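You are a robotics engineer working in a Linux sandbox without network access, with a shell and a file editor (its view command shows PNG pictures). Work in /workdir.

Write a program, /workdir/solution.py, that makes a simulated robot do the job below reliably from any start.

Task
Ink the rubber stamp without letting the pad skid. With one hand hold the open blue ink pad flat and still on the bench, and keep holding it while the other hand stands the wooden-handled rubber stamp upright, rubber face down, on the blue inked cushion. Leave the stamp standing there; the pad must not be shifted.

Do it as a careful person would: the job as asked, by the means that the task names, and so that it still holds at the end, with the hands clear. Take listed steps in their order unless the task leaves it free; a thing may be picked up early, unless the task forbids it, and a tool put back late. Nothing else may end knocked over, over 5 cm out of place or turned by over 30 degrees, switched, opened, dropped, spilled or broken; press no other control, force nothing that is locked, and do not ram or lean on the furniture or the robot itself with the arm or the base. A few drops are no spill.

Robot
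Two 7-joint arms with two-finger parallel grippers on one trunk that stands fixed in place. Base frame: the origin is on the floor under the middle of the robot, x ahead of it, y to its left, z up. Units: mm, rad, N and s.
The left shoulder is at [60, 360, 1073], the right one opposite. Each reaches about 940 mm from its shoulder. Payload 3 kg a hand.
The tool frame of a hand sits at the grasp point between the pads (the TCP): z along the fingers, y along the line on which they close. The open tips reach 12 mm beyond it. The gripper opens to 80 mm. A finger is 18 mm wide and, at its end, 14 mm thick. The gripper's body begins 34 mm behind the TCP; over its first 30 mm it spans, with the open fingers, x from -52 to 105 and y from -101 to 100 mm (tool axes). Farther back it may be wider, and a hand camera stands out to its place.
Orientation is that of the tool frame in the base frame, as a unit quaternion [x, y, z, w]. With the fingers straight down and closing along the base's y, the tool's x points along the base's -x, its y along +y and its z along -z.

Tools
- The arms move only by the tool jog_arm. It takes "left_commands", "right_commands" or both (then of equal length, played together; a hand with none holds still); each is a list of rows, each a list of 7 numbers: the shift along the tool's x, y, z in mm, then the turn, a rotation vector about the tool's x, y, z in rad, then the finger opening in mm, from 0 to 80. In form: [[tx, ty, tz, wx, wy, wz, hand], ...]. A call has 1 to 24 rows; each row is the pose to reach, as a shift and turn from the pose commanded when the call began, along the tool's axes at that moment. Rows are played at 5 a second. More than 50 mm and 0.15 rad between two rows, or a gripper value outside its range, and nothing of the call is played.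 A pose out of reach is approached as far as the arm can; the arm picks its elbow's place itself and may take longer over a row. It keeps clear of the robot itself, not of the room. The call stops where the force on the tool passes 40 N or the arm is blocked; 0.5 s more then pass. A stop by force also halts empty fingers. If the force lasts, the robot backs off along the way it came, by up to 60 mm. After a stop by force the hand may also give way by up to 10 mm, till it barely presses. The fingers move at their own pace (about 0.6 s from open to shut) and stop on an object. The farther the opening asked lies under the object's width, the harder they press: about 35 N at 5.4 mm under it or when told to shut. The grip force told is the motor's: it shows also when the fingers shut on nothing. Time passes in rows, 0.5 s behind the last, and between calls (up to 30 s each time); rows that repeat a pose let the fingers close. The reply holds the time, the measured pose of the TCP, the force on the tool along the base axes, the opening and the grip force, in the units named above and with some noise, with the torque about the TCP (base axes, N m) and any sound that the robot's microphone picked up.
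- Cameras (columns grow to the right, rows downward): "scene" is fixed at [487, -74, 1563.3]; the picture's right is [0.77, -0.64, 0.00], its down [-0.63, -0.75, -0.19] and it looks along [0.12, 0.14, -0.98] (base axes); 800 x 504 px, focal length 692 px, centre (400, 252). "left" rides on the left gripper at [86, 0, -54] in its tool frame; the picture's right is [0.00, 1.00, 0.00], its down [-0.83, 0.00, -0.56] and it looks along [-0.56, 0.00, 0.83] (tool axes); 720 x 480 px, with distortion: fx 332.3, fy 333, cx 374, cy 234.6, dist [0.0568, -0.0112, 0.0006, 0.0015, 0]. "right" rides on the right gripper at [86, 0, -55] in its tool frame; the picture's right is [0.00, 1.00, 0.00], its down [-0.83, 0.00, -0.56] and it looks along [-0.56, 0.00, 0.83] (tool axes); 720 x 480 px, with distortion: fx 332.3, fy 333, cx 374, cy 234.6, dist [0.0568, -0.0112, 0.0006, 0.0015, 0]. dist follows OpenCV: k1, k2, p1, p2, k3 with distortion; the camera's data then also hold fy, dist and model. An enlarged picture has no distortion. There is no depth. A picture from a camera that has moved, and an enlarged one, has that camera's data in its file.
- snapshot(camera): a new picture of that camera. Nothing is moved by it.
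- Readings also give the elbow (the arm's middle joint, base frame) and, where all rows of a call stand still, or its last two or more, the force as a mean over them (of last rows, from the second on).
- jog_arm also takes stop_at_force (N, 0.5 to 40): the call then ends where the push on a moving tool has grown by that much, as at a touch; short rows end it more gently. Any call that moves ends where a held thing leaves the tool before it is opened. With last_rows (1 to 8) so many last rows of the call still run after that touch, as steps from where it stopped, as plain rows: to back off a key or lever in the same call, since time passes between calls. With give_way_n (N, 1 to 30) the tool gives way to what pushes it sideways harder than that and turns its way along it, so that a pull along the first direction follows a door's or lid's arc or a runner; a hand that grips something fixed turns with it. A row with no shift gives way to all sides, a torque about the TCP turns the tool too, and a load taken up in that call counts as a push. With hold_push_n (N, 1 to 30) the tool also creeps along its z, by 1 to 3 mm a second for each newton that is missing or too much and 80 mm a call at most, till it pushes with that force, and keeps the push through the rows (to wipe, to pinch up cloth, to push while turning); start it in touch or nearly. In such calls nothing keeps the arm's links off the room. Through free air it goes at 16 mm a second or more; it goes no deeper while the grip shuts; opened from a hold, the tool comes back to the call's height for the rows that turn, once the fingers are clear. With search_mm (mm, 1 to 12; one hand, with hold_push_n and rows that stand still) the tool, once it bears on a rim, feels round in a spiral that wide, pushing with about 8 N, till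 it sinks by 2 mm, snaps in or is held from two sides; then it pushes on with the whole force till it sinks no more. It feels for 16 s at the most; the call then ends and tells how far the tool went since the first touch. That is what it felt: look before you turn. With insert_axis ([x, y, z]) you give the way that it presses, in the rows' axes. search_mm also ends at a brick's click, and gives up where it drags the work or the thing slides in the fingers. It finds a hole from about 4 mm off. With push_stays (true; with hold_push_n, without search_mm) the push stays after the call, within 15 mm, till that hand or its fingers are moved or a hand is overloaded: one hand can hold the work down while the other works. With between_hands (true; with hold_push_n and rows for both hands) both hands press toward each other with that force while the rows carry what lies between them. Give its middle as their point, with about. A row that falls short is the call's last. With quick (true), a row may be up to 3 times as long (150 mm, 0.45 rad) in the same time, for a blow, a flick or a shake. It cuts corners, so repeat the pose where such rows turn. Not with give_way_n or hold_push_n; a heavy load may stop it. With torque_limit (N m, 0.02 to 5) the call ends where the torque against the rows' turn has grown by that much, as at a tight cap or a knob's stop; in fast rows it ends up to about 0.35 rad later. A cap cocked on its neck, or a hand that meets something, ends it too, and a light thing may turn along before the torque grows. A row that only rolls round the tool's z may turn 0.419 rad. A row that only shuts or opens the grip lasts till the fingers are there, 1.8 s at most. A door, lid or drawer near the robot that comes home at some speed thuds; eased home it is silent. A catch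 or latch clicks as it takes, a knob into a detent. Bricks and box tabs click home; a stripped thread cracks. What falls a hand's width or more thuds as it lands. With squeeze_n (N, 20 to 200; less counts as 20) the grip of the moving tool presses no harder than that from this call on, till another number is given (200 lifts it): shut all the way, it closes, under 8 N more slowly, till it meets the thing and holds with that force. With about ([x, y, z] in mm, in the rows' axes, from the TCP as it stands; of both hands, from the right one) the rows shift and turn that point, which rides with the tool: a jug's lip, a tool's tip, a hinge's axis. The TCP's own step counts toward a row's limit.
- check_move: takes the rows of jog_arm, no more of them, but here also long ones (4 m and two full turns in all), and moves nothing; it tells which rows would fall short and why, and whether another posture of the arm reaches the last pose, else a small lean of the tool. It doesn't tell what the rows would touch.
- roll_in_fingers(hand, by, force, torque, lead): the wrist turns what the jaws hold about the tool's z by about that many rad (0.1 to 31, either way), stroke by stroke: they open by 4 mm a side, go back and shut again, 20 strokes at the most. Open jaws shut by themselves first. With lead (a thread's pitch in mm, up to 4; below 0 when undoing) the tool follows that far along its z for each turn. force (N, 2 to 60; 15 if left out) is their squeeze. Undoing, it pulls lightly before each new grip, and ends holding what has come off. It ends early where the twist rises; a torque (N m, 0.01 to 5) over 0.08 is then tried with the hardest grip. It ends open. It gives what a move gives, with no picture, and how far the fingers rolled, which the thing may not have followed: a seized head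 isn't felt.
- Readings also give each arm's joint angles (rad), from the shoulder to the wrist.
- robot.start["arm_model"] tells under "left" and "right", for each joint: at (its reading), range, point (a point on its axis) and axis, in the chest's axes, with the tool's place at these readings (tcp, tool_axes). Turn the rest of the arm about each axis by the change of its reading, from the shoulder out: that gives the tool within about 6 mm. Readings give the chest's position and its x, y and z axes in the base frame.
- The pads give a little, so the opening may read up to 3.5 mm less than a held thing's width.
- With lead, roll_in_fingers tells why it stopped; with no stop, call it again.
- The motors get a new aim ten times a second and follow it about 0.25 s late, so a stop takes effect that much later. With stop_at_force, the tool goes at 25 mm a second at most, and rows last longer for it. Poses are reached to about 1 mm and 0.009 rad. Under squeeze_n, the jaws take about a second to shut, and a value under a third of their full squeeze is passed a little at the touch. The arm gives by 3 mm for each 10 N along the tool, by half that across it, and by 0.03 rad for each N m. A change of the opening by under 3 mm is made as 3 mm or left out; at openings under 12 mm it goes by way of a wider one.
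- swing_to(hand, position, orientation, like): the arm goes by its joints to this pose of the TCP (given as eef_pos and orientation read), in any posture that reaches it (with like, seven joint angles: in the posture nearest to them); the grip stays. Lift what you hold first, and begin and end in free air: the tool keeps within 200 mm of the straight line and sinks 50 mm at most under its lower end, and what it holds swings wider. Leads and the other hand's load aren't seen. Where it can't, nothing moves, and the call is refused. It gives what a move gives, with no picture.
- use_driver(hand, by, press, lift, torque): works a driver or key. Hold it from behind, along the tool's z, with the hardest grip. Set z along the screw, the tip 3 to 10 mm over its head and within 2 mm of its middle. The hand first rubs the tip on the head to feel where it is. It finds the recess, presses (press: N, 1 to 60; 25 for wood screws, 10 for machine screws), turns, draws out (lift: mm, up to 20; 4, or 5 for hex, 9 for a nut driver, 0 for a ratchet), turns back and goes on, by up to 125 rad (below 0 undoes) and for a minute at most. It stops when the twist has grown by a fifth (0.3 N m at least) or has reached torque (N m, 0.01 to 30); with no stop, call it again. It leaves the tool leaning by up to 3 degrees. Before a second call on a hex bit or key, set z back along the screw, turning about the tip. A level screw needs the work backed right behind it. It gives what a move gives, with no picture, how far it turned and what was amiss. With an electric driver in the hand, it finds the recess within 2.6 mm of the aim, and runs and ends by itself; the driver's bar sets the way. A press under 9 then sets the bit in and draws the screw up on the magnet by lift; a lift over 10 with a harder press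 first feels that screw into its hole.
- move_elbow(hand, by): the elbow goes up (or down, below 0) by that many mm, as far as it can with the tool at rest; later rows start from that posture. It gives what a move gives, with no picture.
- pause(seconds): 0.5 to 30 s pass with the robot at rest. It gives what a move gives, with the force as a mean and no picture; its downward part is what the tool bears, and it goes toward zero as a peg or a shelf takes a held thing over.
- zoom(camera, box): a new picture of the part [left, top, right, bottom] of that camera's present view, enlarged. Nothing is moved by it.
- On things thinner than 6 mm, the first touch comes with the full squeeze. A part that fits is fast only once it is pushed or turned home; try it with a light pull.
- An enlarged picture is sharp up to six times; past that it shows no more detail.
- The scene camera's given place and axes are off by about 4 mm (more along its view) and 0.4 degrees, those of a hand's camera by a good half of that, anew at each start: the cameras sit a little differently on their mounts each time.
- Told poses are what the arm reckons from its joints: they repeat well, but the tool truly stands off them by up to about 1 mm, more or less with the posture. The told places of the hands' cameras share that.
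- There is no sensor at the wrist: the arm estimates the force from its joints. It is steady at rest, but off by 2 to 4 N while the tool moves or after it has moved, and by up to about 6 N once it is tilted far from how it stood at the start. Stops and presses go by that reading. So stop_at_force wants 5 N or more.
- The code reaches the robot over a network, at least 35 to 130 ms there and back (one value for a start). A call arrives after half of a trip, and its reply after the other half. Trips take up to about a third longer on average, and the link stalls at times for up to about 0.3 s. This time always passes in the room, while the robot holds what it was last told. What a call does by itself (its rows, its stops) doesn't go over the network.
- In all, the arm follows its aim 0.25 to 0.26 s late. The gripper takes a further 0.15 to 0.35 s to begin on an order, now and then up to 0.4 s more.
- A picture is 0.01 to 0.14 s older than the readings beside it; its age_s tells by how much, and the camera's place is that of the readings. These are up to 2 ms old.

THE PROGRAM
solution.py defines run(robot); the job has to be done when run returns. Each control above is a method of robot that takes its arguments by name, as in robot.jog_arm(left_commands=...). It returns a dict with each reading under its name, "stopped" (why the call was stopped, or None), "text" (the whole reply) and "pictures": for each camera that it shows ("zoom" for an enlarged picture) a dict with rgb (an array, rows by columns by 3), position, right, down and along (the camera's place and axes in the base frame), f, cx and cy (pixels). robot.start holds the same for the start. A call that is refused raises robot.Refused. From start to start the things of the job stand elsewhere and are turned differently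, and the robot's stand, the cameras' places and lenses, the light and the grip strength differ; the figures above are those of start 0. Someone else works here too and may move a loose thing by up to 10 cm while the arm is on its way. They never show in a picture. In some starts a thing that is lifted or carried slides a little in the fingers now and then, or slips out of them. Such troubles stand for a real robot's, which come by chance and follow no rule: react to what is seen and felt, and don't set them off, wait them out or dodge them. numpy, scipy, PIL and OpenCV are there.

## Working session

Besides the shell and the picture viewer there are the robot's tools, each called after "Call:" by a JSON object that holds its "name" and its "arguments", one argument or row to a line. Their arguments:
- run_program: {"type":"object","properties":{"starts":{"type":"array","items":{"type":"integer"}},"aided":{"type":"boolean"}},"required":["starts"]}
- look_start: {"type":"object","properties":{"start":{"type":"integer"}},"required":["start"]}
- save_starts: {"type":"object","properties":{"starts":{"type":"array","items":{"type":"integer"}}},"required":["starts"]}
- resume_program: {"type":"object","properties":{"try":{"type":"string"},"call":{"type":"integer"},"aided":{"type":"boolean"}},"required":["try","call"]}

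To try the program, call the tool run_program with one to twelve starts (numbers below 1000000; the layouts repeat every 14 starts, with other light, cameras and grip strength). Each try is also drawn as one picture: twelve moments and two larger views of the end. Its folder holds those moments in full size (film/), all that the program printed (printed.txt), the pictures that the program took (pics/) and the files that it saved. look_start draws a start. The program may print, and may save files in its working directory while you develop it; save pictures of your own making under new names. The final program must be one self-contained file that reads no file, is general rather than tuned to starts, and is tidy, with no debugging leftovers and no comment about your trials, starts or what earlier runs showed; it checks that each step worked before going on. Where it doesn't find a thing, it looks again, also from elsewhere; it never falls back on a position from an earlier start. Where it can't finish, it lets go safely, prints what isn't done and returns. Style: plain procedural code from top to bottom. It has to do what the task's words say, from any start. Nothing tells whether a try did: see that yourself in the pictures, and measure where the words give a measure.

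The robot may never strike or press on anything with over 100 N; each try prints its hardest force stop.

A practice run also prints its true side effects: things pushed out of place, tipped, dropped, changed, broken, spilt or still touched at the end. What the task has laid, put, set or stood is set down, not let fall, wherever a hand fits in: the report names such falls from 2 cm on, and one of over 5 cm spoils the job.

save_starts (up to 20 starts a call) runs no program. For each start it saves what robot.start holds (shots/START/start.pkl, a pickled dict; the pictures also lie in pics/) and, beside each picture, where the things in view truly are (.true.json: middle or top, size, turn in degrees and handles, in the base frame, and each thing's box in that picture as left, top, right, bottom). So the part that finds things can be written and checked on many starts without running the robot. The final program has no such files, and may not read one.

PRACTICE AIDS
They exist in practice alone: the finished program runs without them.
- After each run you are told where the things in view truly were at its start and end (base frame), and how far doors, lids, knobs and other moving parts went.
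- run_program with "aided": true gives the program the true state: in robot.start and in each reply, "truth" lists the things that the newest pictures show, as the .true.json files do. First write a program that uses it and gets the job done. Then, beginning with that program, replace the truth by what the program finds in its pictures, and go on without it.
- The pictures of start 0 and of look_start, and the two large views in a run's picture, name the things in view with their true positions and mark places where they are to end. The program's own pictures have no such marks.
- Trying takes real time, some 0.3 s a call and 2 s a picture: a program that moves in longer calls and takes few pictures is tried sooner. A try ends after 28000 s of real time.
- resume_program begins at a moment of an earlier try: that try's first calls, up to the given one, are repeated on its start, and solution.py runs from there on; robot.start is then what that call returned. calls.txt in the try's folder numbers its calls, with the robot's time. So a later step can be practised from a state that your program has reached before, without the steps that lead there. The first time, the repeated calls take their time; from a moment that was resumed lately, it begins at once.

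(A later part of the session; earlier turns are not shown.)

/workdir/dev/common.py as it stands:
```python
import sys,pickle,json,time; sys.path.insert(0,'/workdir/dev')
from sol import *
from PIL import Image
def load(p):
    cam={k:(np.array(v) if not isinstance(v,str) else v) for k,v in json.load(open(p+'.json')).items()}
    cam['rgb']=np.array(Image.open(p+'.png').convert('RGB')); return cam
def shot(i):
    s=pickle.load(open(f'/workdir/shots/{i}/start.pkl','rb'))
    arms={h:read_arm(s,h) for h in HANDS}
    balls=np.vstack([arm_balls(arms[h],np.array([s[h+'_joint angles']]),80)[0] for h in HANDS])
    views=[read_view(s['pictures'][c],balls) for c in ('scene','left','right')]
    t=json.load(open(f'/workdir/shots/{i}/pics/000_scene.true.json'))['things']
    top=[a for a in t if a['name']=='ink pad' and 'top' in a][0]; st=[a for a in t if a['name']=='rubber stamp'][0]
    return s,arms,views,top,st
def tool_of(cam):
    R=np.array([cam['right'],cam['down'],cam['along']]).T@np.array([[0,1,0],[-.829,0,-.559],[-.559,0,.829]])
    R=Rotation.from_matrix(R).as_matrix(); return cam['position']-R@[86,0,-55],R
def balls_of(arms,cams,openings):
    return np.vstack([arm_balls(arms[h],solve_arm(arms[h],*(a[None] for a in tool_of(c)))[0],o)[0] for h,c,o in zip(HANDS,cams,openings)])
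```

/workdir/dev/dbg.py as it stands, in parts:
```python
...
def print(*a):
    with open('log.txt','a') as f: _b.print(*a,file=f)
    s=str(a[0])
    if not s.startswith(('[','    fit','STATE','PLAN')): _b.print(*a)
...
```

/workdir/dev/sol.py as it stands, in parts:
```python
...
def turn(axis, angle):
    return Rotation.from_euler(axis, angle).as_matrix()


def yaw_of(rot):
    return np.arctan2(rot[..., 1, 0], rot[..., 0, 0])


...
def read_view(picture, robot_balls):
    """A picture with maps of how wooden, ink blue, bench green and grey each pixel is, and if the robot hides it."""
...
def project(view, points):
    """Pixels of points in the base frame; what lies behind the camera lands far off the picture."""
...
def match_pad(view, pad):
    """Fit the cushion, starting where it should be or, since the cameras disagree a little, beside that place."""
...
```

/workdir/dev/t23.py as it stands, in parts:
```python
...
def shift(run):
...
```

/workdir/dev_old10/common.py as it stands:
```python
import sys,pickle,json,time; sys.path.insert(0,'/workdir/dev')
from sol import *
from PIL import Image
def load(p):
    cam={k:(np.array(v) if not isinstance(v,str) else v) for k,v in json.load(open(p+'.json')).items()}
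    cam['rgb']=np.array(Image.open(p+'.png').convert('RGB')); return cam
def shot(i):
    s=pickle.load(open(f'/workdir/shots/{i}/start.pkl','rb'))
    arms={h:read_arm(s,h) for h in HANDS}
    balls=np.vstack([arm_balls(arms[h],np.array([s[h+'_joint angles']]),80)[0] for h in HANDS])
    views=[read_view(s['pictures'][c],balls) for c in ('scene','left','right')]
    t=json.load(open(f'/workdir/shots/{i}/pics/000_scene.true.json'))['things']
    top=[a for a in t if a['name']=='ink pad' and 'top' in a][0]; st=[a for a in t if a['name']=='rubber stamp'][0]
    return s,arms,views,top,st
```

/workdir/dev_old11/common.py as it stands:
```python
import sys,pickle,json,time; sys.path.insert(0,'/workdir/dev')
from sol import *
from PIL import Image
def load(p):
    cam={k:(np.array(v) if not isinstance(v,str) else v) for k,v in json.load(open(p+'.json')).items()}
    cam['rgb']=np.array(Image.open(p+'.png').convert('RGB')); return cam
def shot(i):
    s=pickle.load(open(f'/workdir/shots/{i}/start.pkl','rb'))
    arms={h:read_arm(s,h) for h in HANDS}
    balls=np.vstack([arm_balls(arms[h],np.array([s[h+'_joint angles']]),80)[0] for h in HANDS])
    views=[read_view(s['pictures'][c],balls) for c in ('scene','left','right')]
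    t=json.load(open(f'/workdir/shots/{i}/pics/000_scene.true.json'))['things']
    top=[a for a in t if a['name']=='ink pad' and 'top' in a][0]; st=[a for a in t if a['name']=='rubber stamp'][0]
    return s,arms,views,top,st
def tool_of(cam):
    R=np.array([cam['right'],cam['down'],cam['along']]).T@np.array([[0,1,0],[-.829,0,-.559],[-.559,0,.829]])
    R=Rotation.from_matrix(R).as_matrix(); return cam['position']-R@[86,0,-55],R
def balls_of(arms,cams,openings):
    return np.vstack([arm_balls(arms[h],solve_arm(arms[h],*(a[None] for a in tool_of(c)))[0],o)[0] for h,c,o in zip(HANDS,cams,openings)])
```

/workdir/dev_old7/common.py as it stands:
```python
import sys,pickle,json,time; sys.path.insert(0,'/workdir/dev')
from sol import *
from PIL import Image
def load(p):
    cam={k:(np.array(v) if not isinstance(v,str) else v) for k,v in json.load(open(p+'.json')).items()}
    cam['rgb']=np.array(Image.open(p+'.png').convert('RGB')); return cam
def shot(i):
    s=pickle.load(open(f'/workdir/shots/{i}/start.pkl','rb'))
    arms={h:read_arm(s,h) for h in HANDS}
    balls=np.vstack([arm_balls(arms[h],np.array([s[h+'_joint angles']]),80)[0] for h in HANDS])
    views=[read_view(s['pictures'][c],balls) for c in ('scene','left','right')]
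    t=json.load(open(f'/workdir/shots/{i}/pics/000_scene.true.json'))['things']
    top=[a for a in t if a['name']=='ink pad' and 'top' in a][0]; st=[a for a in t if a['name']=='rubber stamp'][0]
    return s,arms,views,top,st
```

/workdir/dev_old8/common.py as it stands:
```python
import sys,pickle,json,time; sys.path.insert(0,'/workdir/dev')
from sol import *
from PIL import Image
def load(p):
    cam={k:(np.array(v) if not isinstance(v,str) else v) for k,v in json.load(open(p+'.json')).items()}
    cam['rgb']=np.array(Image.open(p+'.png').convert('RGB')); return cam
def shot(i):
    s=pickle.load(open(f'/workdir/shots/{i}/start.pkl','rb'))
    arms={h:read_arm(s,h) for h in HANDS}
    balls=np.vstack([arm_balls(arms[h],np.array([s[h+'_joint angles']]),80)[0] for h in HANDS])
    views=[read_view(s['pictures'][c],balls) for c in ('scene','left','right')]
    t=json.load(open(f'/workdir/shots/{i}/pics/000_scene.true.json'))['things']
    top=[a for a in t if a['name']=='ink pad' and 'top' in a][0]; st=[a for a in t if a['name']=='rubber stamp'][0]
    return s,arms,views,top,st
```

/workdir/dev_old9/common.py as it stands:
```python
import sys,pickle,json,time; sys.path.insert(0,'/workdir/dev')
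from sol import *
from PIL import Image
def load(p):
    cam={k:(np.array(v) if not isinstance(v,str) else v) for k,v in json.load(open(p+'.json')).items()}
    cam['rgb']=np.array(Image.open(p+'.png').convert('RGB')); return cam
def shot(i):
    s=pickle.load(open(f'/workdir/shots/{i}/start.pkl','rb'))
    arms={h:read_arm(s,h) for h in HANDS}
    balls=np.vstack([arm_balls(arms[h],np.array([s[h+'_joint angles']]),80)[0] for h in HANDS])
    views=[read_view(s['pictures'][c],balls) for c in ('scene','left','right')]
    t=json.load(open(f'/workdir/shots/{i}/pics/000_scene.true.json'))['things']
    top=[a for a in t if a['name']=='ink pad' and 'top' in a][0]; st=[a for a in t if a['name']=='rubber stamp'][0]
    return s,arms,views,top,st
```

View /workdir/pics/ends.png

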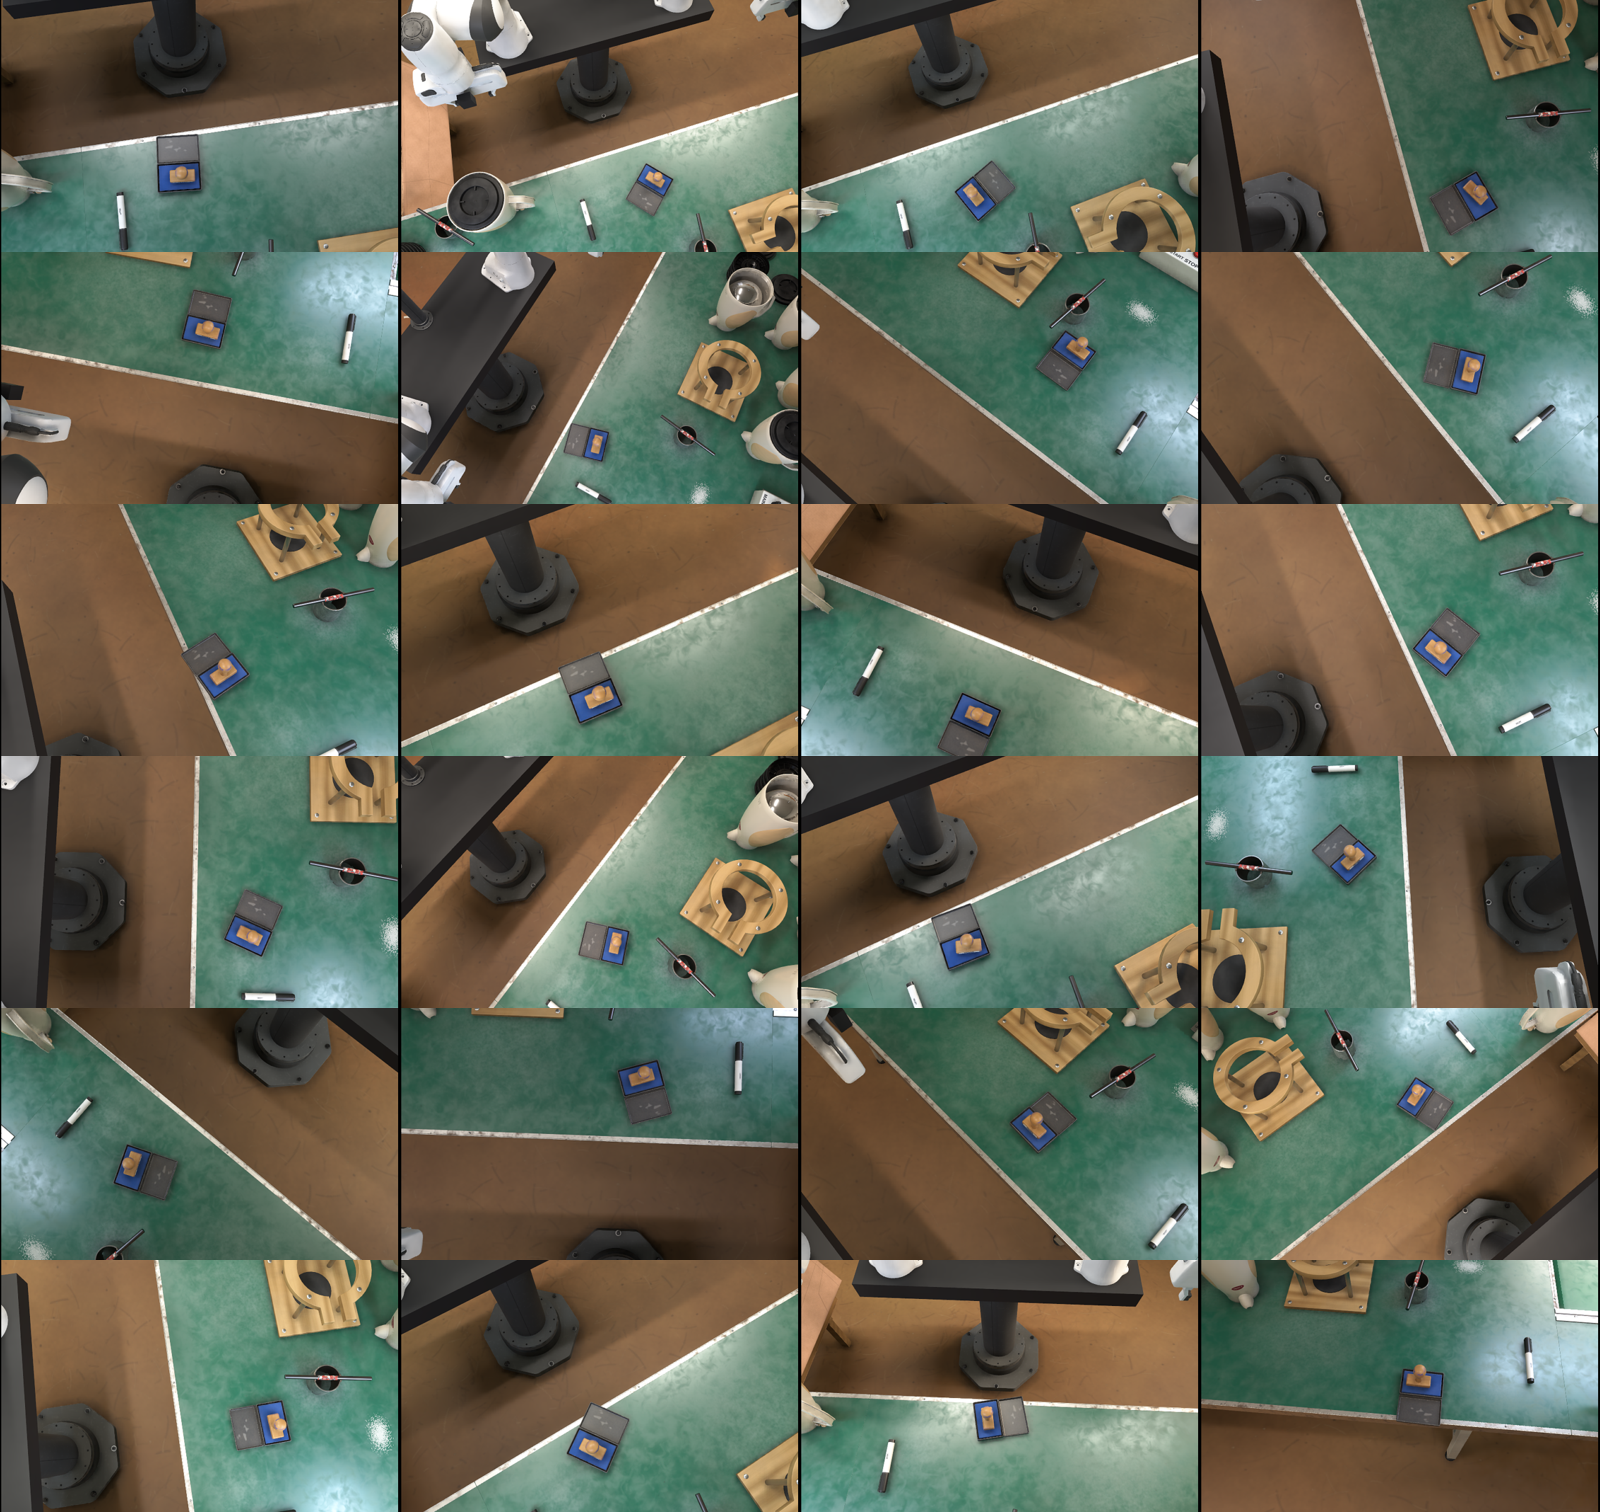

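```bash
cd /workdir/dev; python - <<'E'
import sys; sys.argv=['x']
exec(open('t23.py').read())
run='/workdir/runs/069_start301'
pics=sorted(glob.glob(run+'/pics/*_scene.png')); far=np.array([[0,0,-5000,1.]])
for p in pics:
    v=read_view(load(p[:-4]),far)
    q,c=match_pad(v,(np.array([748,35,720.]),turn('z',np.radians(-136))))
    print(os.path.basename(p),q[0].round(1),round(np.degrees(yaw_of(q[1])),1),round(c,2))
g=glob.glob
for k in range(1,len(pics)-1):
    glob.glob=lambda s,k=k:[pics[k],pics[-1]]
    print(os.path.basename(pics[k]),shift(run))
E
cd ..; grep -c "isn't between" runs/06[89]_start*/printed.txt | grep -v ':0'; grep -l "pad isn't where" runs/06[89]_start*/printed.txt | wc -l
```

```text
000_scene.png [708.3  82.7 708.1] -137.1 0.93
021_scene.png [746.1  37.5 711.5] -135.1 0.58
025_scene.png [744.6  40.4 718. ] -135.9 0.58
059_scene.png [744.6  41.3 718.5] -136.6 0.84
021_scene.png None
025_scene.png None
runs/068_start288/printed.txt:1
runs/068_start292/printed.txt:4
runs/069_start305/printed.txt:1
9
```

```bash
cd /workdir; python - <<'E'
from PIL import Image
import glob,sys
sys.path.insert(0,'dev')
from common import *
run='runs/069_start301'
pics=sorted(glob.glob(run+'/pics/*_scene.png'))
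im=Image.new('RGB',(1200,400))
for i,p in enumerate(pics[1:]):
    c=load(p[:-4]); u,v=project(c,np.array([773,9,728.]))
    im.paste(Image.open(p).convert('RGB').crop((int(u-80),int(v-80),int(u+80),int(v+80))).resize((400,400),Image.LANCZOS),(400*i,0))
im.save('pics/a.png')
E
```

```text
(no output)
```

View /workdir/pics/a.png

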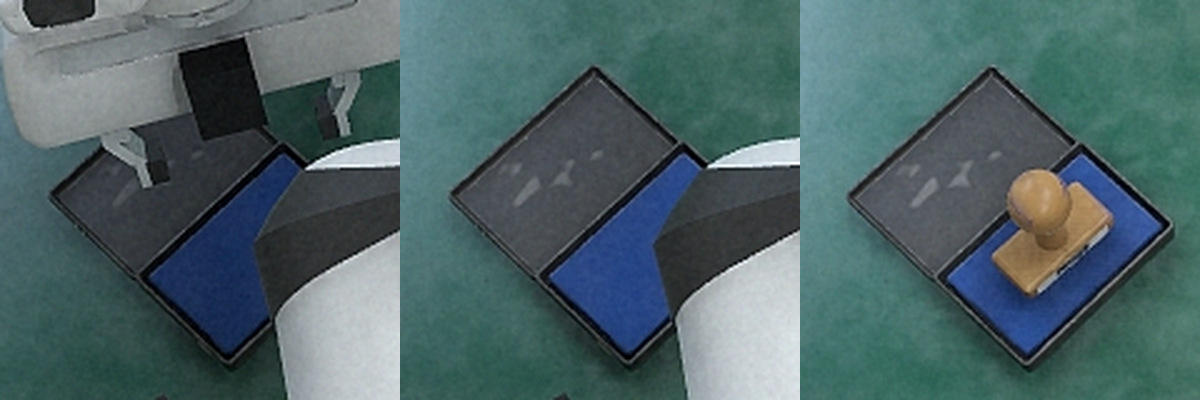

